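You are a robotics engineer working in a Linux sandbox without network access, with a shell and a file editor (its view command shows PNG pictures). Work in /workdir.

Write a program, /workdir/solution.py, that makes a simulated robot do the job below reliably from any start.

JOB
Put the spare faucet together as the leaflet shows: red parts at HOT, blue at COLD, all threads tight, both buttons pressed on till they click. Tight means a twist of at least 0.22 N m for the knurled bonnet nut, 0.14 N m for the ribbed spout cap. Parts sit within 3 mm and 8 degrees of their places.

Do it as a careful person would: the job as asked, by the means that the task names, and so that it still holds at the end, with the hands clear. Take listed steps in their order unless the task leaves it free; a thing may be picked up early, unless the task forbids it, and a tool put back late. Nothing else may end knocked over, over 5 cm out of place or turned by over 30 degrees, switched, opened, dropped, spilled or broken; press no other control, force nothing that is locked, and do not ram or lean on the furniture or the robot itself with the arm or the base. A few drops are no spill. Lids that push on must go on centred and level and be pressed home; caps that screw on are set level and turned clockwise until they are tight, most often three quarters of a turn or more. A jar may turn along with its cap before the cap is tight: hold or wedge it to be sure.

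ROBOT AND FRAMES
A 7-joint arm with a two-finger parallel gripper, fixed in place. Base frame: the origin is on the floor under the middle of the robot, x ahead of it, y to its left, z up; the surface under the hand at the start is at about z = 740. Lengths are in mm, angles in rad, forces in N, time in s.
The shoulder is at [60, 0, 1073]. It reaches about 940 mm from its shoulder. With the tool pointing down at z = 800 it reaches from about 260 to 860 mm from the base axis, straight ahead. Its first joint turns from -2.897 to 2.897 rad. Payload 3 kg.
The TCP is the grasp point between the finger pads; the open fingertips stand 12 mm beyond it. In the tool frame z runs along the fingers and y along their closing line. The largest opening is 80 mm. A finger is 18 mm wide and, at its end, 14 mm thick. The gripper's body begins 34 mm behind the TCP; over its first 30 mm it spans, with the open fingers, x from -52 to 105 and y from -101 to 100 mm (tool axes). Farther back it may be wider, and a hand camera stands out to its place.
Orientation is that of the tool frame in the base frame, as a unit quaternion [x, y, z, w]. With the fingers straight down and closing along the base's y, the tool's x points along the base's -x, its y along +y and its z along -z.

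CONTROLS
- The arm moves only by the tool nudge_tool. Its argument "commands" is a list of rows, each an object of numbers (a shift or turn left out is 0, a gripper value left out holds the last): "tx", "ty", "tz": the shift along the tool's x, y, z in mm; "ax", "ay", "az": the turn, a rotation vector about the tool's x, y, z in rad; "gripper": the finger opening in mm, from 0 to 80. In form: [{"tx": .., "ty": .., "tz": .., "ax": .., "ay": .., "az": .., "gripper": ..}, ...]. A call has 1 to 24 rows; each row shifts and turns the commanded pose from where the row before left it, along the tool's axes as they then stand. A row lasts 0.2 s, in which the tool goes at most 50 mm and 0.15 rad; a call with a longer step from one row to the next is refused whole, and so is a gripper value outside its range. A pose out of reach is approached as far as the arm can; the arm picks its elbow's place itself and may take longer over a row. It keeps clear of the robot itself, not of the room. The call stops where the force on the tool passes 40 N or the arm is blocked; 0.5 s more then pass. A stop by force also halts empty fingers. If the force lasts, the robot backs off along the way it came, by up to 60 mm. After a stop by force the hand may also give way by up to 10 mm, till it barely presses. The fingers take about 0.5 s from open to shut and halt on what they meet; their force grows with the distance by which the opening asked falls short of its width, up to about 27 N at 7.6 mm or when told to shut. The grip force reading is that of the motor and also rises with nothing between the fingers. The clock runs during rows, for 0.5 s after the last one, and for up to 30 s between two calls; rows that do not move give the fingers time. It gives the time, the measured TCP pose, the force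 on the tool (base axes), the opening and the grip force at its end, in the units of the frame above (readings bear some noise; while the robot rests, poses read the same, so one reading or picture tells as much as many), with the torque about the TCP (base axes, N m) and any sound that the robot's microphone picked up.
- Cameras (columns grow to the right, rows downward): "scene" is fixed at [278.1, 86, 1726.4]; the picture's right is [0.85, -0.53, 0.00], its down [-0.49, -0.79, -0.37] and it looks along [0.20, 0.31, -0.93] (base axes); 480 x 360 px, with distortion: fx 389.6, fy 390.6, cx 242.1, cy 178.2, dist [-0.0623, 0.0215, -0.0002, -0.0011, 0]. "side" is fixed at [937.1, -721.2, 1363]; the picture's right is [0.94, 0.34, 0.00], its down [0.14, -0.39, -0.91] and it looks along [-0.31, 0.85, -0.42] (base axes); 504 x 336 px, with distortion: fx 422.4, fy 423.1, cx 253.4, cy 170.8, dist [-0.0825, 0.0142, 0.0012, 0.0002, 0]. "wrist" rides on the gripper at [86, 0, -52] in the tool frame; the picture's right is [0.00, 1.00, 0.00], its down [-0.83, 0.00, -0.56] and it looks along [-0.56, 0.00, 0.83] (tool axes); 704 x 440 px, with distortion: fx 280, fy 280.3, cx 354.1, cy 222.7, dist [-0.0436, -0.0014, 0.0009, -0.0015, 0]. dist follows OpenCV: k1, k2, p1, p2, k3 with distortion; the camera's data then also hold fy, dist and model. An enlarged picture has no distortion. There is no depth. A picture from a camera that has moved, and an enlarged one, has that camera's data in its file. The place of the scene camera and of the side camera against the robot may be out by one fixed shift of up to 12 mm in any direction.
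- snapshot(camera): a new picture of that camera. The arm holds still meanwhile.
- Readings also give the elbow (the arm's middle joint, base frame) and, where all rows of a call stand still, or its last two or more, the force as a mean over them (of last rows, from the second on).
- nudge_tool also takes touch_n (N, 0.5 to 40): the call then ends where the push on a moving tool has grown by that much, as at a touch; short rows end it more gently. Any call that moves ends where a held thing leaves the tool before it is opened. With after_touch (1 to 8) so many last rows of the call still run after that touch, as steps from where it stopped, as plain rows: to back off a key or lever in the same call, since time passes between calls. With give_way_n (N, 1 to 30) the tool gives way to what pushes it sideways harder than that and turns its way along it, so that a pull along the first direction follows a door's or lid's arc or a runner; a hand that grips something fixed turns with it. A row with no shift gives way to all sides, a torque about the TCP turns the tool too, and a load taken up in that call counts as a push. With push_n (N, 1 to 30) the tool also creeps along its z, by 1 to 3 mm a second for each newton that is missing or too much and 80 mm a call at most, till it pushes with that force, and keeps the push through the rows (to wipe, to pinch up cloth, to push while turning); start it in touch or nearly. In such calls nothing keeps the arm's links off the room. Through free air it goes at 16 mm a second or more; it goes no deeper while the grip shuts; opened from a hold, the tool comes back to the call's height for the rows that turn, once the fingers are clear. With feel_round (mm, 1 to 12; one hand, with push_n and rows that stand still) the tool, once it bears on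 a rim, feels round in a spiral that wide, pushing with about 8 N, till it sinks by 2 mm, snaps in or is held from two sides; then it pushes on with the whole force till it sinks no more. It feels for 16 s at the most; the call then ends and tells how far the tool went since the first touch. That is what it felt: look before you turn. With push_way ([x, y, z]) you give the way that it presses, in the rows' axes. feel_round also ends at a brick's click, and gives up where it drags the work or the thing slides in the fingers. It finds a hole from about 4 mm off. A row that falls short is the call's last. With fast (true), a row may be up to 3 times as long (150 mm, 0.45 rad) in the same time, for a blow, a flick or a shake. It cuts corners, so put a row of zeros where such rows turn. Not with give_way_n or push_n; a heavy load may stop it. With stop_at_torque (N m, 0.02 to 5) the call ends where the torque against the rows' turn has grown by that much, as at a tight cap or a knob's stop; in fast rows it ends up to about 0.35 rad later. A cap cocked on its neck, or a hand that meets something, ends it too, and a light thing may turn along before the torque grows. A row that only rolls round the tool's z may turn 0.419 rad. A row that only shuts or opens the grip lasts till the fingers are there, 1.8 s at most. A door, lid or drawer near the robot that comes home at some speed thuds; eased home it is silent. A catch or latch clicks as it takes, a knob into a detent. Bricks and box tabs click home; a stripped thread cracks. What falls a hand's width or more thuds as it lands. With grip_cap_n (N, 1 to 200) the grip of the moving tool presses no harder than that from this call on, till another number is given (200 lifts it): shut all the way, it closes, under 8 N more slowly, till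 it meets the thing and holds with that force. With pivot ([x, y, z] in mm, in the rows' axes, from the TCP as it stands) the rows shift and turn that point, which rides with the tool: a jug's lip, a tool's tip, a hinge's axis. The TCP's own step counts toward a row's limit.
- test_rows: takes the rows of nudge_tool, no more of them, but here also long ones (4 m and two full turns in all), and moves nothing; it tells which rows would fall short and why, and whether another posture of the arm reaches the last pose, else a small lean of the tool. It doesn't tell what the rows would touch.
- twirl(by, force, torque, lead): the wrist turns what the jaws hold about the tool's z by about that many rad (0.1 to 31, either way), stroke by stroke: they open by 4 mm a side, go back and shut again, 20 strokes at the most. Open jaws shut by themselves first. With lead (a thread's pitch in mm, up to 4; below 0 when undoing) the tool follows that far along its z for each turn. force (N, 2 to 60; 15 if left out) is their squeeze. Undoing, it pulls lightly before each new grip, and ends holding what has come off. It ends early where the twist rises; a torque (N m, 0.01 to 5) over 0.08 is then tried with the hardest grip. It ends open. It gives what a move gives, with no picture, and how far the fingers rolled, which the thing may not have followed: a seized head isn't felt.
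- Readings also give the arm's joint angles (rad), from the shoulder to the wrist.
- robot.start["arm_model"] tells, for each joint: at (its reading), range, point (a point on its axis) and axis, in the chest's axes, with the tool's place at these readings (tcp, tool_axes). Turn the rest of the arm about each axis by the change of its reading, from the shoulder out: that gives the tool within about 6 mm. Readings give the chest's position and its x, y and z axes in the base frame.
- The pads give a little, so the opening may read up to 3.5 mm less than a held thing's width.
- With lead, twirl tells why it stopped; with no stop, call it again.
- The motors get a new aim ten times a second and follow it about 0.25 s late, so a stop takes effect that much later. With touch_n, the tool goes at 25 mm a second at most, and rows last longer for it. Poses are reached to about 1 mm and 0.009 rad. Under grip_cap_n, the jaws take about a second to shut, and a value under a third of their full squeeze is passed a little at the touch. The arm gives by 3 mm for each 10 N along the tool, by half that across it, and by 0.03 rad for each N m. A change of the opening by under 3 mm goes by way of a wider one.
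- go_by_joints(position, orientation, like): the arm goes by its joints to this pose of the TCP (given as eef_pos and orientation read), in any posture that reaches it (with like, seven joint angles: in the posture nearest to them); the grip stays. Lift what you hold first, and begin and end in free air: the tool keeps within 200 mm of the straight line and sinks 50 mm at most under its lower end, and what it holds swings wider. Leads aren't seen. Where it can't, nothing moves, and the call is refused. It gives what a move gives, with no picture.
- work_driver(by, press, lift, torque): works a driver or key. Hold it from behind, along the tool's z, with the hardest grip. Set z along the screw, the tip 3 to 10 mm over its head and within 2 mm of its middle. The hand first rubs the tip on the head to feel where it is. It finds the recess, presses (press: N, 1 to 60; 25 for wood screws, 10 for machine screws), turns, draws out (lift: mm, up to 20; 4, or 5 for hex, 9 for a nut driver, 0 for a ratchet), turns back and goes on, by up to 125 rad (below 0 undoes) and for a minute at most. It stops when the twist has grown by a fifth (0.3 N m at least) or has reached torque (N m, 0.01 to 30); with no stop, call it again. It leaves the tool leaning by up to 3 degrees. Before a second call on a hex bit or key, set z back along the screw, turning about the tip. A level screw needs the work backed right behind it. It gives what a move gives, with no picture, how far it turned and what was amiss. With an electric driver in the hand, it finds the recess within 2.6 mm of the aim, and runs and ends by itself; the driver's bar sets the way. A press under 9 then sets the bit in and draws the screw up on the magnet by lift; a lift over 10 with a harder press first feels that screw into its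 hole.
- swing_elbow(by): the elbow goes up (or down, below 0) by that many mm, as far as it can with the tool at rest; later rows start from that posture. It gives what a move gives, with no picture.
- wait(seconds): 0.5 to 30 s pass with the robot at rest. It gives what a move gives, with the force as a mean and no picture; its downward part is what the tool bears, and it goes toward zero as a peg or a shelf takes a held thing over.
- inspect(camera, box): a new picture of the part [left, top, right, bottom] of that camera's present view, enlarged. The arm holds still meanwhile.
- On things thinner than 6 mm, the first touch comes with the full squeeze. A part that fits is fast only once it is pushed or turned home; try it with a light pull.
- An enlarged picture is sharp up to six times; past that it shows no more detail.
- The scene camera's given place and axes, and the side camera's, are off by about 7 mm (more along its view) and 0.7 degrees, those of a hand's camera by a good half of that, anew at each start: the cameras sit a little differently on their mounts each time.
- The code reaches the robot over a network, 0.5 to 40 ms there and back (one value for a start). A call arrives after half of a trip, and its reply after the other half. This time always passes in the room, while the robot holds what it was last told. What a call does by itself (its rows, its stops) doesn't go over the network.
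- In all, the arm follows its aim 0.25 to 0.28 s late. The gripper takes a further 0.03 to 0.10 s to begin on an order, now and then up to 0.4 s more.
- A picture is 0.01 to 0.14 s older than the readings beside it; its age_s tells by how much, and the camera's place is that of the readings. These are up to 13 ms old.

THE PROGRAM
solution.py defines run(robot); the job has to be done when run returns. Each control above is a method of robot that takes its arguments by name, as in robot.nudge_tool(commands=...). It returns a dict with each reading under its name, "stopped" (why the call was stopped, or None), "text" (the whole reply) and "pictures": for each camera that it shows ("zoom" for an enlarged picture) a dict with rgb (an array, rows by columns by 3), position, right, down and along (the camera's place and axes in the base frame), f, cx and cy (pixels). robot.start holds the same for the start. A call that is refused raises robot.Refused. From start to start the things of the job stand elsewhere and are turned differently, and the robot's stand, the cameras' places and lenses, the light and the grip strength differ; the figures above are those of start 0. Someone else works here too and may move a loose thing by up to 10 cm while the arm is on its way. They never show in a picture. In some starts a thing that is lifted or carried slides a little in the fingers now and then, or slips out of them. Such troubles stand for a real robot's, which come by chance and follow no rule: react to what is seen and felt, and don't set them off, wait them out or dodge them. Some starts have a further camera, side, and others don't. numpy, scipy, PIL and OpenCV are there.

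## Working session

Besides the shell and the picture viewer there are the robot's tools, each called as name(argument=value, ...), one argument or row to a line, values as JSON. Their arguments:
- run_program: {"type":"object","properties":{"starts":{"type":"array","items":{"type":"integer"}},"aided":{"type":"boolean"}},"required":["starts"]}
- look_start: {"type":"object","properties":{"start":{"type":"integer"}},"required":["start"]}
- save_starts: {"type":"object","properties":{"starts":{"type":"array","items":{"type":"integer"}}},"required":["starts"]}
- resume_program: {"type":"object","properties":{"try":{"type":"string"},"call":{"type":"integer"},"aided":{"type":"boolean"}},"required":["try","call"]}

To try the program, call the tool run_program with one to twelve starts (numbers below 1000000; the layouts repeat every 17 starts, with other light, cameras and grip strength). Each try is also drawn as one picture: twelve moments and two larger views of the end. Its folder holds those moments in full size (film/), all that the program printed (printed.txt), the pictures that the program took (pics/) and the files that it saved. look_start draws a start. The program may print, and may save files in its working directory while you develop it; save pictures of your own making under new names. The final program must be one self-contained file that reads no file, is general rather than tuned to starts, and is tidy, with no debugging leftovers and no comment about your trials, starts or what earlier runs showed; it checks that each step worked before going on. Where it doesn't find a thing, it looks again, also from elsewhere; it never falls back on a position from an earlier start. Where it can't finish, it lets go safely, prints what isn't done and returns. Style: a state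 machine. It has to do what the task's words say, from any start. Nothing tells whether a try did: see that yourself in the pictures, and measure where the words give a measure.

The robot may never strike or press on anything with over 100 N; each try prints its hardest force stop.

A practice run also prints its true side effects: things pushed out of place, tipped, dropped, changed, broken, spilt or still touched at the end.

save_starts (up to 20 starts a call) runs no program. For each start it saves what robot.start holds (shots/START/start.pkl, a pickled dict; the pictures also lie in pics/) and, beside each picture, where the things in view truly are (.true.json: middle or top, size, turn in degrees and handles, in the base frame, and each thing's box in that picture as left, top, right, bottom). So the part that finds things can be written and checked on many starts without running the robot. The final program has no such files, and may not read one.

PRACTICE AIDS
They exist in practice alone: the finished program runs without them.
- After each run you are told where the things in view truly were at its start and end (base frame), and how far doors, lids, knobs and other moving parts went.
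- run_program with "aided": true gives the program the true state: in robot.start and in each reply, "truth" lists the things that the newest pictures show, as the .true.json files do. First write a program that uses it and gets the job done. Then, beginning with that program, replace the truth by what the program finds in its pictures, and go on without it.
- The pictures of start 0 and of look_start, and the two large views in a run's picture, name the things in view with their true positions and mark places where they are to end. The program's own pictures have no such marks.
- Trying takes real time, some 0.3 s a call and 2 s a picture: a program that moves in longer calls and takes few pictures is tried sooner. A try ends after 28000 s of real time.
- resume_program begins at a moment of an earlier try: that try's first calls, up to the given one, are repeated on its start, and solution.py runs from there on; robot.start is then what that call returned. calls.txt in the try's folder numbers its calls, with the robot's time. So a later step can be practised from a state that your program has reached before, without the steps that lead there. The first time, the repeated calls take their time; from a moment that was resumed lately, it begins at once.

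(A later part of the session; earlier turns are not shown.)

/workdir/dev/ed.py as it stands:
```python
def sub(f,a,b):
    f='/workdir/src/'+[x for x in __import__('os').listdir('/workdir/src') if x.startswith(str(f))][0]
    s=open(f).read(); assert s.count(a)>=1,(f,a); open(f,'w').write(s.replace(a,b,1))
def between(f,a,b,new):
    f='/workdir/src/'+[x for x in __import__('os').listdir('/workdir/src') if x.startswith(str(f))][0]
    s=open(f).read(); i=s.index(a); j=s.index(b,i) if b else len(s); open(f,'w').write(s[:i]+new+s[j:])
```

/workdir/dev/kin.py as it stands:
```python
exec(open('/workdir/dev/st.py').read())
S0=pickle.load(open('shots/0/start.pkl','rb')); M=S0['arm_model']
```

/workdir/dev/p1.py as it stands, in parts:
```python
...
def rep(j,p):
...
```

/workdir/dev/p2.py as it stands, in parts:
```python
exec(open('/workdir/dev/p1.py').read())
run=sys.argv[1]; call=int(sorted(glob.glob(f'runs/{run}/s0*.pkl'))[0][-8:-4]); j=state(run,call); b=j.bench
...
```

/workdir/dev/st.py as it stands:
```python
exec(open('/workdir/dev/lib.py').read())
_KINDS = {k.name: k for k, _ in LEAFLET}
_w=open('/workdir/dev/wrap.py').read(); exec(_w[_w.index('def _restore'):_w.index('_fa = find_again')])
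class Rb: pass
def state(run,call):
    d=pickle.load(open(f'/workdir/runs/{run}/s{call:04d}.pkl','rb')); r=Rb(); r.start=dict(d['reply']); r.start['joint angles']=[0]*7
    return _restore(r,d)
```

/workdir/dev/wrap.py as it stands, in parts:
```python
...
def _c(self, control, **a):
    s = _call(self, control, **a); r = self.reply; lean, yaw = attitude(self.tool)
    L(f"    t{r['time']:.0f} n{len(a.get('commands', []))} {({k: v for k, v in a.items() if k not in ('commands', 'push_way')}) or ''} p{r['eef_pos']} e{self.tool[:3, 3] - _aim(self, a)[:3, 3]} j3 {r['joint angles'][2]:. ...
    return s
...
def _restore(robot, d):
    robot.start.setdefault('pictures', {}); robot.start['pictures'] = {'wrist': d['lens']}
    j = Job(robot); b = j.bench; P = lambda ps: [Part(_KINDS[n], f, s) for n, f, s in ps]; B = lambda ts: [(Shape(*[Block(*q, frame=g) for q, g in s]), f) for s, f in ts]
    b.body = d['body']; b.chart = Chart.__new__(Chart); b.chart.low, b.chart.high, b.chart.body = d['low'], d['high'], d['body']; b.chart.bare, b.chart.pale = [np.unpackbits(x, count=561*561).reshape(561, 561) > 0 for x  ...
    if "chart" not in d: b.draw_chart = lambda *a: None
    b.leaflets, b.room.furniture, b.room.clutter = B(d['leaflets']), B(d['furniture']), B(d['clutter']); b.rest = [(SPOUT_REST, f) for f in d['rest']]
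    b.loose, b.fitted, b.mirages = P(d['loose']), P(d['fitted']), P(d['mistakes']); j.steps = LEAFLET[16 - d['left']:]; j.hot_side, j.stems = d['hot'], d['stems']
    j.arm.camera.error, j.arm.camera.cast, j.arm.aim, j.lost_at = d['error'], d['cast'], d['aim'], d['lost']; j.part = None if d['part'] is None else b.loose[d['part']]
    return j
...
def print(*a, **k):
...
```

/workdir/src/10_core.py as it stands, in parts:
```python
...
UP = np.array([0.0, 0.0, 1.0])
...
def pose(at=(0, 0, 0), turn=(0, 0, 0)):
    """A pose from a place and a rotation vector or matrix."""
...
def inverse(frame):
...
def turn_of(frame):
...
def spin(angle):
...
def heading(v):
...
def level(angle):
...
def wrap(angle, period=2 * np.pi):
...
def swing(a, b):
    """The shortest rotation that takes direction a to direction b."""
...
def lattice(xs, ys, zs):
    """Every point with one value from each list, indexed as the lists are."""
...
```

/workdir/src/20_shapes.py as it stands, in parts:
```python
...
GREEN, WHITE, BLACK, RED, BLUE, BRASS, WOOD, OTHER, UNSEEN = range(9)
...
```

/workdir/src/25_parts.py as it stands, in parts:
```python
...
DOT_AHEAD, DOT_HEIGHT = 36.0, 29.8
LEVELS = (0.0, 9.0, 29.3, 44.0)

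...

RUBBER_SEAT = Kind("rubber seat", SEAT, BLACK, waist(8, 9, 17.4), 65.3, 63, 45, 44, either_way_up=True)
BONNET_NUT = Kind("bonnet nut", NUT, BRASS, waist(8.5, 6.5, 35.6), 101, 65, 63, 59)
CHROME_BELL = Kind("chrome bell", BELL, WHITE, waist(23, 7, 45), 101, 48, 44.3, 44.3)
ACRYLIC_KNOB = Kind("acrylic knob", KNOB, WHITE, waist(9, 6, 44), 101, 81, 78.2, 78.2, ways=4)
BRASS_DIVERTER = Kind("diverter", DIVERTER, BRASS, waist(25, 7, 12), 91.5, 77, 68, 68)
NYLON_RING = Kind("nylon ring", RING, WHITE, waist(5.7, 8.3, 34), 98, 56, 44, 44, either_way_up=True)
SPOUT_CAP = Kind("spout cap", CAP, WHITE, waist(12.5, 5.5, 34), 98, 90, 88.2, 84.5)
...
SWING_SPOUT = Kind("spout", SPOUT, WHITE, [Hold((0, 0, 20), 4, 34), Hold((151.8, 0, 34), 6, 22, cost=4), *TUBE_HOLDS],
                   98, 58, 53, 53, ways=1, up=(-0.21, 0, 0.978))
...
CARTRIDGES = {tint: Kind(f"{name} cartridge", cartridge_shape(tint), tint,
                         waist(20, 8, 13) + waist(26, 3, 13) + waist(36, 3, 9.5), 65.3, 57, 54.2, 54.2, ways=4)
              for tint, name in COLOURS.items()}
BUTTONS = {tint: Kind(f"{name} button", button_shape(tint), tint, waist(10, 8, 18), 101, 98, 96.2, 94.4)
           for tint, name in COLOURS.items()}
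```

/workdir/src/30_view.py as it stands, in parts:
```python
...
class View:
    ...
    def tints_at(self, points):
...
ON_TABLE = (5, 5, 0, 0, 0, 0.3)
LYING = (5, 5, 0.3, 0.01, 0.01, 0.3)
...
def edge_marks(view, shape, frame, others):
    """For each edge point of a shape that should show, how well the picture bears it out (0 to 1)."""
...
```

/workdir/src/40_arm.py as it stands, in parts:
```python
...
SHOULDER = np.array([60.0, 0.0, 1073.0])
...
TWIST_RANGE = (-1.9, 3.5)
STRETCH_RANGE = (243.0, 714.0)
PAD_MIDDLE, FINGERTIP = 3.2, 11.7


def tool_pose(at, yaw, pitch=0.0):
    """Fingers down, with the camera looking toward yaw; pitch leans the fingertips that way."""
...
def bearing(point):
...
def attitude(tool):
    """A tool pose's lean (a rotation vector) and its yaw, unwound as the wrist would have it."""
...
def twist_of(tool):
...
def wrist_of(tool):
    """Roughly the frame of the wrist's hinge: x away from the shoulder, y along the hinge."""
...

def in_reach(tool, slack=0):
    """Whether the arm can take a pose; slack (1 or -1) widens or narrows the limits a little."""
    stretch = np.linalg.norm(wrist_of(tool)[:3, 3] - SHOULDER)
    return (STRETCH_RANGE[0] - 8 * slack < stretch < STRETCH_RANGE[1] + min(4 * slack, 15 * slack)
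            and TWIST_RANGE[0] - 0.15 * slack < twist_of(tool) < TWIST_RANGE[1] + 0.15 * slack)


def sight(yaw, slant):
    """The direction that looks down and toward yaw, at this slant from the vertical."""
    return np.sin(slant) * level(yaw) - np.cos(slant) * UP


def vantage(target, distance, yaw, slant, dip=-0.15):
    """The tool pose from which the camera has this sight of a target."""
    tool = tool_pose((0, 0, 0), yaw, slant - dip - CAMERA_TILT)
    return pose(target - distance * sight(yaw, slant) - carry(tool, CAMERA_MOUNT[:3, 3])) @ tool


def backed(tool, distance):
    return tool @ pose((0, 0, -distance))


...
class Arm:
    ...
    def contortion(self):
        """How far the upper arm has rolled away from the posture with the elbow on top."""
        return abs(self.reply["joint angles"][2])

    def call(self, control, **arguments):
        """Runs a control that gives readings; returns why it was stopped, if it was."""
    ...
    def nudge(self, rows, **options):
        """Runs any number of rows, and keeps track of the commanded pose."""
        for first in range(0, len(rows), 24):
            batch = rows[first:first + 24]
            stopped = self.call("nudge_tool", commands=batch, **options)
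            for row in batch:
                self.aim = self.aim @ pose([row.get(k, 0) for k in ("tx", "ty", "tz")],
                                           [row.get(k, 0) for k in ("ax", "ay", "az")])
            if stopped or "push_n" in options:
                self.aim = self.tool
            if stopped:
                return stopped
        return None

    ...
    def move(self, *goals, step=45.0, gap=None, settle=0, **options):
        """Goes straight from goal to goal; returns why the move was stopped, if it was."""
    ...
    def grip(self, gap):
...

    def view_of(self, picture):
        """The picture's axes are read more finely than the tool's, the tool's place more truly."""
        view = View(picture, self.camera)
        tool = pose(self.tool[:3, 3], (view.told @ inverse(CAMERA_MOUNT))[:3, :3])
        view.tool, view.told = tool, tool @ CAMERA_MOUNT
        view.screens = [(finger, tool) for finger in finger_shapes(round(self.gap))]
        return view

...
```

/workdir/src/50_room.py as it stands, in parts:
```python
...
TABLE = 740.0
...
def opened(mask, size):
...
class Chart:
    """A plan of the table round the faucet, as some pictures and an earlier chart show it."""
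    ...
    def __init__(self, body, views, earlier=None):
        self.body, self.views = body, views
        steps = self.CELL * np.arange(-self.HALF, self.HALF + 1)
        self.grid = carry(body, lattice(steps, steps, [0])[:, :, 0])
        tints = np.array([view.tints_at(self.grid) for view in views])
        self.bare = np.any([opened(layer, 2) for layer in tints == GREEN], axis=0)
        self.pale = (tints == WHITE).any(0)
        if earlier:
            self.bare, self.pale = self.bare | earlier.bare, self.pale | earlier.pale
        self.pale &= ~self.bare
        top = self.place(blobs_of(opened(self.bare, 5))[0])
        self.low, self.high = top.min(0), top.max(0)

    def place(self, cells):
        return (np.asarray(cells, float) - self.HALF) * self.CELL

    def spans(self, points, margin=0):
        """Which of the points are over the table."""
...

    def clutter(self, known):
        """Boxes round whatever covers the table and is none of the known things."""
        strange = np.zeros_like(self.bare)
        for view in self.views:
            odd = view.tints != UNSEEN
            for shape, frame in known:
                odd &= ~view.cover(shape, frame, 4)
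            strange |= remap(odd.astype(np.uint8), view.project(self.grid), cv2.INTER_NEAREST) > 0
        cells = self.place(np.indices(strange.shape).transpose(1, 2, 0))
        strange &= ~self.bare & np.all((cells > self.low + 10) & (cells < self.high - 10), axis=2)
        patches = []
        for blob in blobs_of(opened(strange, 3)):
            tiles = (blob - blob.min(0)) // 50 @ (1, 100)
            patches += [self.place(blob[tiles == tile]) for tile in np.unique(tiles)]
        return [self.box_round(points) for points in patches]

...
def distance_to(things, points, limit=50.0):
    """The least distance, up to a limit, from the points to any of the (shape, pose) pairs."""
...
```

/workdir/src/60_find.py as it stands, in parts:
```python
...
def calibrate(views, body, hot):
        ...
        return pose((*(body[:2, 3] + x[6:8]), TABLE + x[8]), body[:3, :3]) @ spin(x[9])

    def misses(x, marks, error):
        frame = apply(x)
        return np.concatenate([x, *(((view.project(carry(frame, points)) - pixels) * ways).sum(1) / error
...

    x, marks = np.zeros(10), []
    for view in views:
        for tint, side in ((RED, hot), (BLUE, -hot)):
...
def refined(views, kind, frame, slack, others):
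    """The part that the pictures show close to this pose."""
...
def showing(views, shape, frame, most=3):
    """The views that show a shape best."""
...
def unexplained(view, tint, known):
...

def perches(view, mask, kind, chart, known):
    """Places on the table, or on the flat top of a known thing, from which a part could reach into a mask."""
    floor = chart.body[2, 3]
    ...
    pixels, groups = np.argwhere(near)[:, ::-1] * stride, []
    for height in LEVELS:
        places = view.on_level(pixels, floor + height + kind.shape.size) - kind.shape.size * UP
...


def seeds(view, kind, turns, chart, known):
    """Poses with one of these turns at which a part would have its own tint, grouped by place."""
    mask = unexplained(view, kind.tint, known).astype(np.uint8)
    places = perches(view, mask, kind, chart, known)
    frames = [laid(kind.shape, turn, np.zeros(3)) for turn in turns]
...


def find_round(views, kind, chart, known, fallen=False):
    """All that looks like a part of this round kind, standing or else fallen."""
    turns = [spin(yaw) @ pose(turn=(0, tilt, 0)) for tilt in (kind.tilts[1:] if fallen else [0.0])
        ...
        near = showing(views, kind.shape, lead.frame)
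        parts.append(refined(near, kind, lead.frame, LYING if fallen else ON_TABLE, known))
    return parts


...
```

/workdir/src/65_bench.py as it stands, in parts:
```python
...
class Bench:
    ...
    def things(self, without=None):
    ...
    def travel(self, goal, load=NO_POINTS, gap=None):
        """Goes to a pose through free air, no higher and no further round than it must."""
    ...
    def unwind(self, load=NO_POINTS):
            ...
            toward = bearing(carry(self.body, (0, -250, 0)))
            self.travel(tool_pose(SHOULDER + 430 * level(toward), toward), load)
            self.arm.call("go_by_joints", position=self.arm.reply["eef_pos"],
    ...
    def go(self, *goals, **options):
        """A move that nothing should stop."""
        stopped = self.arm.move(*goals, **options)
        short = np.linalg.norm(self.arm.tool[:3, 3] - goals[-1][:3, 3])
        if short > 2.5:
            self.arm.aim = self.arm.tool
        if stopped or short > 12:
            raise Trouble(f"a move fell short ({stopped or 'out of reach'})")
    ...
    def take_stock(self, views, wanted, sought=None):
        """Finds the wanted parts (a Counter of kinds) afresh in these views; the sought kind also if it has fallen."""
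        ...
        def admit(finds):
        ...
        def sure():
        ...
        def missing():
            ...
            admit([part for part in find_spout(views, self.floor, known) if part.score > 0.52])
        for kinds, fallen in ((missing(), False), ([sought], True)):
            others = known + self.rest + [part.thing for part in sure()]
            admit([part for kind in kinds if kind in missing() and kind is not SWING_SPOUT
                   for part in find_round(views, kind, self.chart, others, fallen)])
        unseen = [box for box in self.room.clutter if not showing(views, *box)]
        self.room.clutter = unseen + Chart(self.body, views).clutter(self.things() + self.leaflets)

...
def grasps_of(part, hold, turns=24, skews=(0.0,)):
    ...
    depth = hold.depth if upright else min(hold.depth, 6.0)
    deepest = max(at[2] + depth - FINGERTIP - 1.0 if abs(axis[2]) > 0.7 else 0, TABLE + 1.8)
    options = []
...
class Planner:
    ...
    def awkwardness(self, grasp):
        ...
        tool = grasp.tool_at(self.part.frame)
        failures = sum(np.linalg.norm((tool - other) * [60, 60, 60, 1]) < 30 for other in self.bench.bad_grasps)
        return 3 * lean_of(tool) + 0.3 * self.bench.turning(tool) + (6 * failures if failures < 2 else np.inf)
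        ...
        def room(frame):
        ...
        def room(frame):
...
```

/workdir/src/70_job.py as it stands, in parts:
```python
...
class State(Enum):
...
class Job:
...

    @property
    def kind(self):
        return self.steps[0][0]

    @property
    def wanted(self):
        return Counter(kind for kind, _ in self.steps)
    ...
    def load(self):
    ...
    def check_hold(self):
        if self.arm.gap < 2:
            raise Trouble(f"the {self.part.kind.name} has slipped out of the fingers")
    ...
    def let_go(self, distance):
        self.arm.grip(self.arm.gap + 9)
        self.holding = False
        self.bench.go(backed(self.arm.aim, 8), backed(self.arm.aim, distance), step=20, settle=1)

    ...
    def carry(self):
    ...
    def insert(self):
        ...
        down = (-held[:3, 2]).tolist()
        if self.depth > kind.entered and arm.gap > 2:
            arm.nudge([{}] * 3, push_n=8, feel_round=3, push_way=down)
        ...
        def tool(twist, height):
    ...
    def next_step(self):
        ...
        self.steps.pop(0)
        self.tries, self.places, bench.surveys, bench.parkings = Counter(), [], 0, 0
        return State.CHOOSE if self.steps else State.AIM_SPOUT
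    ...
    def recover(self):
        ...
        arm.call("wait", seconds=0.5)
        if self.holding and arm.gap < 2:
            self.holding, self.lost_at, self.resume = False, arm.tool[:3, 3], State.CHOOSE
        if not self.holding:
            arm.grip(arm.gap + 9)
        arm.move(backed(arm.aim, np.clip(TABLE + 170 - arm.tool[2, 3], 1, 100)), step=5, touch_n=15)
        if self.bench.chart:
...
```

```bash
cd /workdir && cat >> dev/kin.py <<'E'
def fk(q,pts=False):
    T=pose((0,0,1073)); P=[]
    for a,p,ax,x in zip(M['at'],M['point'],M['axis'],q):
        P.append(carry(T,p)); T=T@pose(p,np.array(ax)*(x-a))@pose(-np.array(p))
    T=T@pose(M['tcp'],Rotation.from_matrix(np.array(M['tool_axes']).T).as_matrix())
    return (T,P) if pts else T
def ik(T,j3,q0=None):
    b=bearing(T[:3,3]); q0=np.array([b,0.3,0,2.0,0,0.8,b-attitude(T)[1]] if q0 is None else q0)
    def r(q): d=inverse(T)@fk(q); return np.r_[d[:3,3]/100,turn_of(d),q[2]-j3]
    s=least_squares(r,q0); return s.x,s.cost
E
python3 - <<'E'
exec(open('/workdir/dev/kin.py').read())
def T(p,yaw,zdir): return pose(p)@swing(-UP,zdir)@tool_pose((0,0,0),yaw)
for n,t,j3 in (('5a',T((451.6,33.5,808.5),1.75,(29.6,-46.7,-42.4)),-.5),('5b',T((490,14.9,864.6),2.01,sight(-1.0,.65)),-.3),('6a',tool_pose((-.2,-393.2,807.8),1.31,-.81),1.0),('6b',tool_pose((76.2,-515.4,815.9),.83,-.62),-.1),('6b2',tool_pose((76.2,-515.4,815.9),.83,.62),-.1),('15',tool_pose((473.2,-54.6,805.2),-.54,.57),-.7)):
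    q,c=ik(t,j3); print(n,q,round(c,4),'twist %.2f stretch %.0f'%(twist_of(t),np.linalg.norm(wrist_of(t)[:3,3]-SHOULDER)), ik(t,0)[0])
E
```

```text
5a [ 0.87  0.3  -0.5   2.65 -1.53  0.76  0.09] 0.0 twist 1.66 stretch 292 [ 0.36  0.27  0.    2.65 -1.6   0.89  0.09]
5b [ 0.43  0.08 -0.3   2.63 -1.37  0.57 -0.63] 0.0 twist 1.98 stretch 300 [ 0.13  0.07  0.    2.63 -1.39  0.59 -0.62]
6a [-2.78  1.28  1.    2.8   0.35 -1.45 -4.18] 0.0 twist 3.03 stretch 262 [-1.64  0.65 -0.    2.88  0.15 -1.19 -3.06]
6b [-1.43  0.37 -0.1   2.35 -1.66  0.39 -0.77] 0.0 twist 2.37 stretch 372 [-1.53  0.37  0.    2.35 -1.68  0.42 -0.77]
6b2 [-1.56  0.58 -0.1   1.93  0.45  1.19 -2.78] 0.0 twist 2.37 stretch 532 [-1.66  0.58  0.    1.94  0.39  1.17 -2.74]
15 [ 0.76  0.54 -0.7   2.85  0.07 -0.57  0.68] 0.0 twist -0.41 stretch 273 [ 0.13  0.44  0.    2.8   0.58 -0.66  0.11]
```

```bash
cd /workdir && cat > dev/k5.py <<'E'
exec(open('/workdir/dev/kin.py').read())
def bend(tool):
    w=wrist_of(tool)[:3,3]-SHOULDER; d=np.linalg.norm(w)
    drop=np.arcsin(-w[2]/d)+np.arccos(np.clip((393**2+d*d-327**2)/(2*393*d),-1,1))-0.21
    z=spin(-heading(w))[:3,:3]@tool[:3,2]
    return np.arctan2(-z[2],z[0])-drop, np.arcsin(z[1]), d
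if __name__=='__main__':
    print(bend(fk(M['at'])),M['at'][5])
    R=[]
    for f in glob.glob('runs/02[57]*/v*.pkl')+glob.glob('runs/019*/v*.pkl'):
        d=pickle.load(open(f,'rb')); R.append(bend(d['tool']))
    R=np.array(R); H=np.histogram2d(R[:,0],abs(R[:,1]),[np.arange(-.7,.71,.1),np.arange(0,1.01,.1)])[0].astype(int)
    for a,h in zip(np.arange(-.7,.7,.1),H): print('%5.1f'%a,h)
    print(len(R))
    def T(p,yaw,zdir): return pose(p)@swing(-UP,zdir)@tool_pose((0,0,0),yaw)
    for t in (T((451.6,33.5,808.5),1.75,(29.6,-46.7,-42.4)),T((483,-74.8,823),1.55,(17.3,23.7,-61)),T((76,-515,816),1.3,(0,-.6,-.8)),tool_pose((473.2,-54.6,805.2),-.54,.57),tool_pose((319,32,760),0),tool_pose((300,0,750),0),tool_pose((400,0,750),0),tool_pose((560,0,750),0)): print(np.array(bend(t)))
E
python3 dev/k5.py
```

```text
(np.float64(1.5100666003248346), np.float64(-4.846652693548036e-05), np.float64(490.4239215817415)) 1.08943
 -0.7 [0 0 0 0 0 0 0 0 0 0]
 -0.6 [0 0 0 0 0 0 0 0 0 0]
 -0.5 [0 0 0 0 0 0 0 0 0 0]
 -0.4 [0 0 0 0 0 0 0 0 0 0]
 -0.3 [0 0 0 0 0 0 0 0 0 0]
 -0.2 [3 1 0 0 0 0 0 0 0 0]
 -0.1 [2 2 0 1 0 0 0 0 0 0]
 -0.0 [2 0 0 1 0 0 0 0 0 0]
  0.1 [1 0 0 1 0 0 0 0 0 0]
  0.2 [1 1 0 0 3 0 0 0 0 0]
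  0.3 [4 1 0 0 2 0 0 0 0 0]
  0.4 [26 23  0  2  1  0  0  0  0  0]
  0.5 [79 44 17  0  0  1  0  0  0  0]
  0.6 [106  48  28   6   0   1   1   0   0   0]
3502
[  0.25  -0.91 291.53]
[  0.49   0.43 318.86]
[ -0.19  -0.02 351.59]
[ -0.2   -0.24 272.97]
[  0.25  -0.   202.87]
[  0.15   0.   191.21]
[  0.39   0.   277.42]
[  0.69   0.   428.02]
```

```bash
cd /workdir && python3 - <<'E'
exec(open('dev/ed.py').read())
between(40,"def in_reach(","def sight(",'''def in_reach(tool, slack=0):
    """Whether the arm can take a pose with its elbow on top and its wrist bent downward.
    slack (1 or -1) widens or narrows the limits a little."""
    span = wrist_of(tool)[:3, 3] - SHOULDER
    stretch = np.linalg.norm(span)
    if not STRETCH_RANGE[0] - 8 * slack < stretch < STRETCH_RANGE[1] + min(4 * slack, 15 * slack):
        return False
    dip = np.arccos((FOREARM ** 2 + stretch ** 2 - UPPER_ARM ** 2) / (2 * FOREARM * stretch)) + FOREARM_CRANK
    forearm = spin(heading(span)) @ pose(turn=(0, dip - np.arcsin(span[2] / stretch), 0))
    along, aside, above = tool[:3, 2] @ forearm[:3, :3]
    twists = twist_of(tool) + np.array([0, np.arctan2(aside, 0.25 - min(above, 0))])
    return (np.arctan2(above, along) < 0.05 + 0.1 * slack
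            and TWIST_RANGE[0] - 0.15 * slack < twists.min() and twists.max() < TWIST_RANGE[1] + 0.15 * slack)


def mismatch(tool, other):
    """How far apart two poses are, in mm at about the size of the hand."""
    return np.linalg.norm((tool - other) * [60, 60, 60, 1])


''')
sub(40,"STRETCH_RANGE = (243.0, 714.0)\n","STRETCH_RANGE = (243.0, 714.0)\nUPPER_ARM, FOREARM, FOREARM_CRANK = 327.0, 393.0, 0.21\n")
sub(40,'''        """How far the upper arm has rolled away from the posture with the elbow on top."""
        return abs(self.reply["joint angles"][2])''','''        """How far the upper arm or the forearm has rolled away from the plain posture."""
        return max(abs(self.reply["joint angles"][2]), abs(self.reply["joint angles"][4]) - 0.8)''')
sub(40,'''            if stopped or "push_n" in options:
                self.aim = self.tool
            if stopped:
                return stopped
''','''            cut_short = stopped or "push_n" not in options and mismatch(self.aim, self.tool) > 10
            if cut_short or "push_n" in options:
                self.aim = self.tool
            if cut_short:
                return stopped
''')
sub(65,"np.linalg.norm((tool - other) * [60, 60, 60, 1]) < 30","mismatch(tool, other) < 30")
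sub(65,"""        short = np.linalg.norm(self.arm.tool[:3, 3] - goals[-1][:3, 3])
        if short > 2.5:
            self.arm.aim = self.arm.tool
        if stopped or short > 12:""","""        if np.linalg.norm(self.arm.tool[:3, 3] - goals[-1][:3, 3]) > 2.5:
            self.arm.aim = self.arm.tool
        if stopped or mismatch(self.arm.tool, goals[-1]) > 13:""")
between(65,"            self.travel(tool_pose(SHOULDER + 430","    def go(",'''            plain = tool_pose(SHOULDER + 430 * level(toward), toward)
            with suppress(Trouble):
                self.travel(plain, load)
            if self.arm.tool[2, 3] > TABLE + 120:
                self.arm.call("go_by_joints", position=plain[:3, 3].tolist(), like=[toward, -0.3, 0, 2.4, 0, 1.1, 0],
                              orientation=Rotation.from_matrix(plain[:3, :3]).as_quat().tolist())
                self.arm.aim = self.arm.tool

''')
s=open('dev/wrap.py').read()
s=s.replace("j3 {r['joint angles'][2]:.1f}","j3 {r['joint angles'][2]:.1f} w{np.round(r['joint angles'][4:],1)}")
open('dev/wrap.py','w').write(s)
E
grep -B24 "!! CHECK" runs/027_start6/log.txt | cut -c1-210 | sed 's/ j3.*lean[0-9.]*//'; grep -B16 "!! INSERT" runs/027_start5/log.txt | cut -c1-210| sed 's/ j3.*lean[0-9.]*//'
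```

```text
  => held [ 0.46  0.12 27.34] [ 0.   -0.01 -1.  ] 27 
CARRY blue cartridge call501
    t976 n16  p[153.7, -659.6, 864.0] e[-0.15  0.14  0.72] F[-0.2, -0.4, -0.1] Mz0.02 g11.7/25.0  
    t978 n2  p[153.7, -659.8, 845.9] e[-0.15 -0.06  0.62] F[-1.1, -0.2, 0.1] Mz0.01 g11.7/25.0  
  pic 159 by look_at
  inhand [ 0.76 -0.02 -0.68] [ 0.    0.04 -0.  ] 0.61 -> 0.79
  => held [ 1.22  0.11 26.65] [-0.04 -0.01 -1.  ] 27 
INSERT blue cartridge call504
    t979 n2  p[154.1, -658.6, 837.9] e[0.56 1.14 1.28] F[0.6, 0.6, -0.3] Mz0.0 g11.7/24.6  
    t980 n1  p[153.5, -660.6, 836.8] e[-0.04 -0.86  0.18] F[0.4, 0.1, 0.2] Mz0.02 g11.7/25.1  
    t980 n1  p[153.5, -660.3, 836.8] e[-0.04 -0.56  0.18] F[-0.1, 0.5, -0.5] Mz0.02 g11.7/25.4  
    t981 n1  p[153.9, -660.4, 837.0] e[ 0.36 -0.66  0.38] F[-0.5, 0.1, 0.4] Mz-0.01 g11.7/25.3  
    t983 n7 {'touch_n': 6} p[153.3, -660.2, 822.0] e[-0.24 -0.46  2.48] F[-1.6, 1.9, 2.6] Mz0.01 g11.7/25.4  
    t984 n1  p[153.8, -660.3, 820.0] e[ 0.26 -0.56  0.48] F[0.2, -0.7, 0.2] Mz-0.01 g23.7/13.4  
    t985 n4  p[152.5, -661.0, 867.0] e[ 0.64 -1.56  2.51] F[0.2, 1.0, -0.3] Mz-0.01 g23.7/13.2  
CHECK blue cartridge call511
  pic 160 by look_at
    t988 n10  p[156.1, -653.4, 931.8] e[-0.09  1.16 -1.63] F[-1.0, 0.0, -0.9] Mz-0.03 g80.3/0.1  
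  pic 161 by look_round
    t992 n16  p[157.4, -663.2, 930.9] e[ 0.05  1.03 -2.53] F[-0.4, 0.2, -0.1] Mz0.01 g80.3/0.0  
  pic 162 by look_round
    t996 n16  p[147.7, -662.6, 934.6] e[-0.13 -0.4   1.17] F[0.4, 0.4, 0.9] Mz0.0 g80.3/0.0  
    t997 n0 {'by': 300} p[147.4, -662.6, 934.5] e[-0.43 -0.4   1.07] F[0.4, 1.3, -0.5] Mz0.03 g80.3/0.0  
  pic 163 by look_round
!! CHECK: the blue cartridge is not on its post
  pic 42 by look_at
    t202 n4  p[452.2, 414.4, 828.0] e[-0.79  0.26  1.  ] F[0.3, 0.6, -0.1] Mz0.03 g16.1/26.9  
  => held [ 0.31  0.12 15.6 ] [-0.   -0.01 -1.  ] 31.4 
CARRY rubber seat call107
    t206 n12  p[610.8, 151.8, 850.0] e[ 0.99 -1.77 -1.4 ] F[0.3, -0.3, -0.6] Mz0.03 g16.1/27.2  
    t207 n2  p[610.8, 153.5, 831.5] e[ 0.99 -0.07 -1.9 ] F[-0.3, -0.3, -0.1] Mz0.02 g16.1/26.7  
  pic 43 by look_at
  inhand [-0.1   0.05 -0.74] [-0.    0.01  0.  ] 0.48 -> 0.74
  => held [ 0.21  0.18 14.86] [-0.02 -0.01 -1.  ] 31.4 
INSERT rubber seat call110
    t208 n2  p[610.8, 153.4, 822.2] e[ 0.69 -0.14 -2.47] F[0.7, -0.2, 0.0] Mz-0.01 g16.1/26.6  
    t209 n1  p[610.1, 153.4, 824.7] e[-0.01 -0.14  0.03] F[-0.2, 0.4, -0.9] Mz-0.01 g16.1/27.2  
    t210 n7 {'touch_n': 6} p[610.0, 153.5, 818.5] e[-0.11 -0.04 10.13] F[-0.2, -0.1, 0.5] Mz0.02 g16.1/26.4  stopped in row 6: the force on the tool changed by as much as was aske
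    t227 n3 {'push_n': 8, 'feel_round': 3} p[609.8, 153.8, 818.4] e[-0.2  0.3 -0.1] F[-0.2, -7.2, 7.7] Mz0.04 g16.4/27.3  
    t228 n9 {'touch_n': 6} p[609.9, 153.9, 818.4] e[ 0.1   0.1  20.04] F[1.6, 0.4, 1.1] Mz-0.01 g16.3/26.3  stopped in row 2: the force on the tool changed by as much as was aske
    t230 n4  p[610.3, 153.0, 850.9] e[ 0.4  -0.9   0.24] F[0.5, -0.6, -0.4] Mz-0.01 g16.3/27.4  
!! INSERT: the rubber seat did not go on
```

```bash
cd /workdir && grep -B8 "!! CHECK" runs/025_start16/log.txt | grep -o "pic [0-9]*" | tr '\n' ' '; grep -B22 "!! CHECK" runs/025_start16/log.txt | head -14 | cut -c1-210 | sed 's/ j3.*lean[0-9.]*//'; n=$(grep -B10 "!! CHECK" runs/025_start16/log.txt | grep -o "pic [0-9]*" | head -1 | cut -c5-); python3 dev/show.py 027_start6 159-162 025_start16 $((n-1))-$((n+2)) 027_start5 41-44 cols=4 w=330; grep -A28 "!! INSERT" runs/027_start5/log.txt | grep -A8 "^INSERT" | cut -c1-210| sed 's/ j3.*lean[0-9.]*//'
```

```text
pic 52 pic 53 pic 54 pic 55     t250 n4  p[501.7, -15.6, 835.0] e[-0.77 -0.5  -2.19] F[-0.5, -0.5, -1.0] Mz-0.01 g14.7/0.2  
  => held [-4.22 -0.02 28.2 ] [ 0.19 -0.   -0.98] 27 
CARRY red cartridge call138
    t254 n19  p[558.6, 407.1, 864.1] e[0.17 0.08 0.2 ] F[-0.7, 0.6, 0.7] Mz-0.03 g14.7/0.1  
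    t255 n2  p[558.2, 406.8, 846.1] e[-0.23 -0.22  0.2 ] F[-0.9, -1.1, 0.2] Mz-0.01 g14.7/0.0  
  pic 51 by look_at
  inhand [0. 0. 0.] [0. 0. 0.] 0.21 -> 0.21
  => held [-4.22 -0.02 28.2 ] [ 0.19 -0.   -0.98] 27 
INSERT red cartridge call141
    t257 n2  p[558.6, 407.1, 838.3] e[0.17 0.08 0.4 ] F[0.4, 0.9, -0.3] Mz0.0 g14.7/0.1  
    t259 n7 {'touch_n': 6} p[558.5, 407.3, 820.6] e[ 0.07  0.28 -0.2 ] F[-1.0, 0.3, -0.4] Mz0.02 g14.7/0.0  
    t260 n1  p[558.6, 407.3, 820.6] e[ 0.17  0.28 -0.2 ] F[-0.3, 0.8, -0.4] Mz0.03 g23.5/0.1  
    t261 n4  p[550.8, 407.6, 865.0] e[ 0.68 -1.57  0.03] F[-0.8, 0.0, -0.8] Mz0.03 g23.5/0.1  
CHECK red cartridge call145
```

View /workdir/view/a.png

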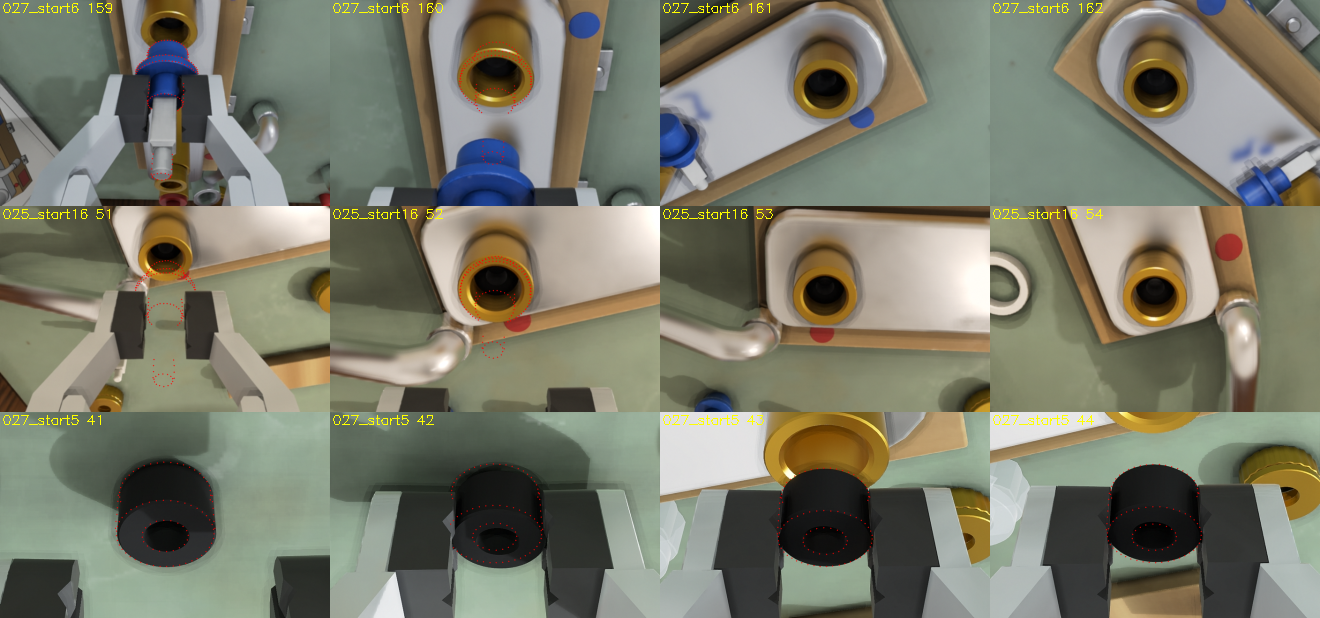

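```bash
cd /workdir && python3 - <<'E'
exec(open('dev/ed.py').read())
sub(40,'''    @property
    def contortion''','''    @property
    def squeezes(self):
        return self.gap > 2 and self.reply["grip_force"] > 4

    @property
    def contortion''')
s=open('src/70_job.py').read()
s=s.replace("if self.arm.gap < 2:","if not self.arm.squeezes:").replace("arm.gap > 2","arm.squeezes").replace("self.holding and arm.gap < 2","self.holding and not arm.squeezes")
open('src/70_job.py','w').write(s)
sub(70,'''        self.arm.grip(self.arm.gap + 9)
        self.holding = False
''','''        self.arm.release()
        self.holding = False
''')
sub(70,'''            arm.grip(arm.gap + 9)
        arm.move(backed''','''            arm.release()
        arm.move(backed''')
sub(40,'''    def view_of(''','''    def release(self):
        """Opens the fingers a little, and further if they have caught on something."""
        for _ in range(3):
            self.grip(self.gap + 9)
            if not self.squeezes:
                break

    def view_of(''')
sub(25,"65.3, 63, 45, 44","65.3, 64, 45, 44")
E
grep -n "arm.gap" src/70_job.py; grep -h -o " g[0-9.]*/[0-9.]*" runs/027_*/log.txt runs/025_*/log.txt | tr -d ' g' | awk -F/ '$1>2{print int($2)}' | sort -n | uniq -c | awk '{printf "%s:%s ",$2,$1}'; echo; sed -n '/!! CHECK/,$p' runs/027_start6/log.txt | grep -v "^    t\|^   stock [^b]\|stock bo\|stock blue b\|body" | sed 's/ by look_round//' | head -42 | tr '\n' ' ' | cut -c1-1200;  python3 dev/show.py 027_start6 164-167 cols=4 w=330 tints=1
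```

```text
259:        if abs(arm.gap + 1 - self.grip.width) > 3.5:
433:            if abs(arm.gap + 1 - hold.width) > 3.5:
0:4515 13:3 21:81 22:252 23:167 24:42 25:52 26:340 27:369 33:11 34:104 35:120 36:31 37:33 41:173 42:206 
!! CHECK: the blue cartridge is not on its post   => part blue cartridge [ 153.28 -659.82  802.04] yaw-0.0 tilt0.0 h61.4 score 0.17 TRUE d[-82.72  -2.82  31.29] {'size': [25.0, 25.0, 47.0], 'yaw': -34.0, 'tilt': 106, 'foot_top_z': [770.0, 817.0]} SEARCH blue cartridge call519   pic 164   pic 165   pic 166   cpu 4 CHOOSE blue cartridge call526 SEARCH blue cartridge call526   pic 167 by survey   pic 168 by survey   pic 169 by survey   pic 170 by survey   pic 171 by survey   pic 172 by survey   pic 173 by survey   pic 174 by survey   pic 175 by survey   pic 176 by survey   pic 177 by survey   pic 178 by survey   cpu 36 CHOOSE blue cartridge call552 SEARCH blue cartridge call552   pic 179   pic 180   pic 181   pic 182   pic 183   pic 184   pic 185   pic 186   pic 187   pic 188   pic 189   pic 190   pic 191   pic 192   pic 193   pic 194   pic 195   pic 196 
```

View /workdir/view/a.png

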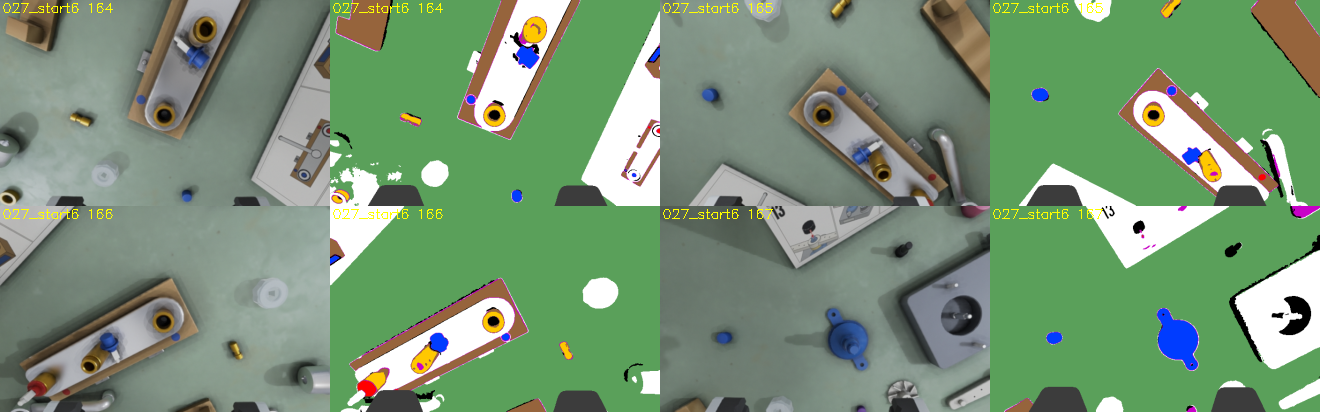

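```bash
cd /workdir && python3 - <<'E'
exec(open('dev/ed.py').read())
sub(25,"LEVELS = (0.0, 9.0, 29.3, 44.0)","LEDGES = (9.0, 29.3, 44.0)")
sub(60,'''def perches(view, mask, kind, chart, known):
    """Places on the table, or on the flat top of a known thing, from which''','''def perches(view, mask, kind, chart, known, aloft):
    """Places on the table, or aloft on the flat top of a known thing, from which''')
sub(60,"for height in LEVELS:","for height in LEDGES if aloft else [0]:")
sub(60,"def seeds(view, kind, turns, chart, known):","def seeds(view, kind, turns, chart, known, aloft):")
sub(60,'''    mask = unexplained(view, kind.tint, known).astype(np.uint8)
    places = perches(view, mask, kind, chart, known)''','''    mask = unexplained(view, kind.tint, () if aloft else known).astype(np.uint8)
    places = perches(view, mask, kind, chart, known, aloft)''')
sub(60,'''def find_round(views, kind, chart, known, fallen=False):
    """All that looks like a part of this round kind, standing or else fallen."""''','''def find_round(views, kind, chart, known, fallen, aloft):
    """All that looks like a part of this round kind: standing or fallen, on the table or aloft."""''')
sub(60,"seeds(view, kind, turns, chart, known):","seeds(view, kind, turns, chart, known, aloft):")
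sub(65,'''        for kinds, fallen in ((missing(), False), ([sought], True)):
            others = known + self.rest + [part.thing for part in sure()]
            admit([part for kind in kinds if kind in missing() and kind is not SWING_SPOUT
                   for part in find_round(views, kind, self.chart, others, fallen)])
''','''        for aloft, fallen in product((False, True), repeat=2):
            others = known + self.rest + [part.thing for part in sure()]
            admit([part for kind in missing() if kind is not SWING_SPOUT and (kind is sought or not aloft + fallen)
                   for part in find_round(views, kind, self.chart, others, fallen, aloft)])
''')
sub(65,"self.room.clutter = unseen + Chart(self.body, views).clutter(self.things() + self.leaflets)","self.room.clutter = unseen + self.chart.clutter(views, self.things() + self.leaflets)")
sub(50,"        self.body, self.views = body, views\n","        self.body = body\n")
sub(50,'''        tints = np.array([view.tints_at(self.grid) for view in views])
        self.bare = np.any([opened(layer, 2) for layer in tints == GREEN], axis=0)
        self.pale = (tints == WHITE).any(0)
''','''        self.bare = self.bare_in(views)
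        self.pale = np.any([view.tints_at(self.grid) == WHITE for view in views], axis=0)
''')
sub(50,"    def place(self, cells):",'''    def bare_in(self, views):
        return np.any([opened(view.tints_at(self.grid) == GREEN, 2) for view in views], axis=0)

    def place(self, cells):''')
sub(50,"def clutter(self, known):","def clutter(self, views, known):")
sub(50,"for view in self.views:","for view in views:")
sub(50,'''        cells = self.place(np.indices(strange.shape).transpose(1, 2, 0))
        strange &= ~self.bare & np.all((cells > self.low + 10) & (cells < self.high - 10), axis=2)
''','''        strange &= ~self.bare_in(views) & self.spans(self.grid, 10)
''')
sub(65,"    deepest = max(at[2] + depth - FINGERTIP - 1.0 if abs(axis[2]) > 0.7 else 0, TABLE + 1.8)","    ground = max(TABLE, carry(part.frame, part.kind.shape.hull)[:, 2].min() - 0.3)\n    deepest = max(at[2] + depth - FINGERTIP - 1.0 if abs(axis[2]) > 0.7 else 0, ground + 1.8)")
sub(70,'''            self.holding, self.lost_at, self.resume = False, arm.tool[:3, 3], State.CHOOSE
''','''            self.holding, self.lost_at, self.resume = False, arm.tool[:3, 3], State.CHOOSE
            if self.goal is not None and np.linalg.norm((arm.tool - self.goal)[:2, 3]) < 25:
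                self.lost_at, self.resume = None, State.CHECK
''')
sub(70,"        self.tries, self.places, bench.surveys, bench.parkings = Counter(), [], 0, 0","        self.tries, self.places, self.goal, bench.surveys, bench.parkings = Counter(), [], None, 0, 0")
s=open('dev/wrap.py').read()
s=s.replace('''    if "chart" not in d''','''    _s = Chart.CELL * np.arange(-Chart.HALF, Chart.HALF + 1); b.chart.grid = carry(b.body, lattice(_s, _s, [0])[:, :, 0])
    if "chart" not in d''')
open('dev/wrap.py','w').write(s)
E
python3 - <<'E'
import sys; sys.argv=['x']
exec(open('/workdir/dev/p1.py').read())
j=state('027_start6',519); b=j.bench; vs=load('027_start6',[164,165,166]); t=time.time()
b.take_stock(vs,j.wanted,j.kind); print(time.time()-t,[(p.kind.name,p.middle,round(p.score,2),round(p.tilt,2)) for p in b.loose if p.kind is j.kind])
rep(j,[p for p in b.loose if p.kind is j.kind][0])
for k in (RUBBER_SEAT,BONNET_NUT,CHROME_BELL,ACRYLIC_KNOB,NYLON_RING,SPOUT_CAP,BRASS_DIVERTER,BUTTONS[BLUE],BUTTONS[RED]):
    t=time.time(); print(k.name,[round(max([p.score for p in find_round(vs,k,b.chart,b.things()+b.leaflets,f,True)],default=0),2) for f in (0,1)],round(time.time()-t))
E
sed -n '/!! INSERT/,$p' runs/027_start12/log.txt | grep -v "^    t\|^   stock\|body\|pic" | head -12 | cut -c1-150 | tr '\n' ' '
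```

```text
7.795109033584595 [('blue cartridge', array([ 235.77, -656.42,  793.6 ]), 0.7, 1.86)]
blue cartridge drag (array([ 218.28, -642.23,  815.44]), 0.3, np.float64(-1.49), array([-13.44,  58.48,   0.  ]), np.float64(6.427007425349158)) 33s
rubber seat [0.34, 0.58] 2
bonnet nut [0.14, 0.35] 5
chrome bell [0.3, 0.51] 11
acrylic knob [0.3, 0.43] 16
nylon ring [0.35, 0.42] 7
spout cap [0.33, 0.56] 7
diverter [0.28, 0.76] 4
blue button [0.46, 0.53] 3
red button [0.63, 0.22] 1
!! INSERT: a move fell short (stopped in row 3: the held thing left the tool; the commanded pose is now the measured one) RECOVER red cartridge call276 CHECK red cartridge call279   => part red cartridge [609.93 356.47 795.43] yaw0.0 tilt0.0 h54.8 score 0.88 TRUE d[-0.07  0.47  0.68] {'size': [25.0, 25.0, 47.0], 'yaw': 176.0, 't NEXT_STEP red cartridge call280 CHOOSE blue cartridge call280 LOCATE blue cartridge call280   again blue cartridge [-0.18 -0.04  0.  ] 0.82   => part blue cartridge [426.99 401.47 740.58] yaw76.5 tilt0.0 h0.0 score 0.82 TRUE d[-0.01  0.47  0.83] {'size': [25.0, 25.0, 47.0], 'yaw': 76.0, 't PLAN blue cartridge call287   => held [ 0.  0. 28.] [ 0.  0. -1.] 27    cpu 5 
```

```bash
cd /workdir && python3 - <<'E'
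exec(open('dev/ed.py').read())
sub(60,'''        parts.append(refined(near, kind, lead.frame, LYING if fallen else ON_TABLE, known))
    return parts
''','''        parts.append(refined(near, kind, lead.frame, LYING if fallen else ON_TABLE, known))
    return [part for part in parts if not aloft or distance_to(known, carry(part.frame, kind.shape.skin)) > -2.5]
''')
E
python3 - <<'E'
import sys; sys.argv=['x']
exec(open('/workdir/dev/p1.py').read())
j=state('027_start6',519); b=j.bench; vs=load('027_start6',[164,165,166])
for k in (RUBBER_SEAT,CHROME_BELL,SPOUT_CAP,BRASS_DIVERTER,BUTTONS[BLUE],BUTTONS[RED],CARTRIDGES[BLUE]):
    p=max([p for f in (0,1) for p in find_round(vs,k,b.chart,b.things()+b.leaflets,f,True)],key=lambda p:p.score,default=None)
    if p: print(k.name,round(p.score,2),carry(inverse(b.body),p.middle),round(p.tilt,1),[len(edge_marks(v,*p.thing,b.things()+b.leaflets)) for v in showing(vs,*p.thing)])
E
```

```text
rubber seat 0.58 [-50.22 109.4   38.  ] 1.6 [88]
chrome bell 0.3 [   4.28 -104.63   59.65] 0.0 [179, 180, 183]
spout cap 0.28 [-18.92 -37.13  60.94] 1.6 [126, 177, 129]
diverter 0.34 [-106.28 -174.46   15.02] 1.6 [108, 103, 87]
blue button 0.55 [ 12.3  -22.91  53.08] 1.6 [98, 73, 98]
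red button 0.22 [-39.16  86.73  38.3 ] 1.6 [101, 67]
blue cartridge 0.7 [ -3.4  -19.14  52.96] 1.9 [157, 152, 156]
```

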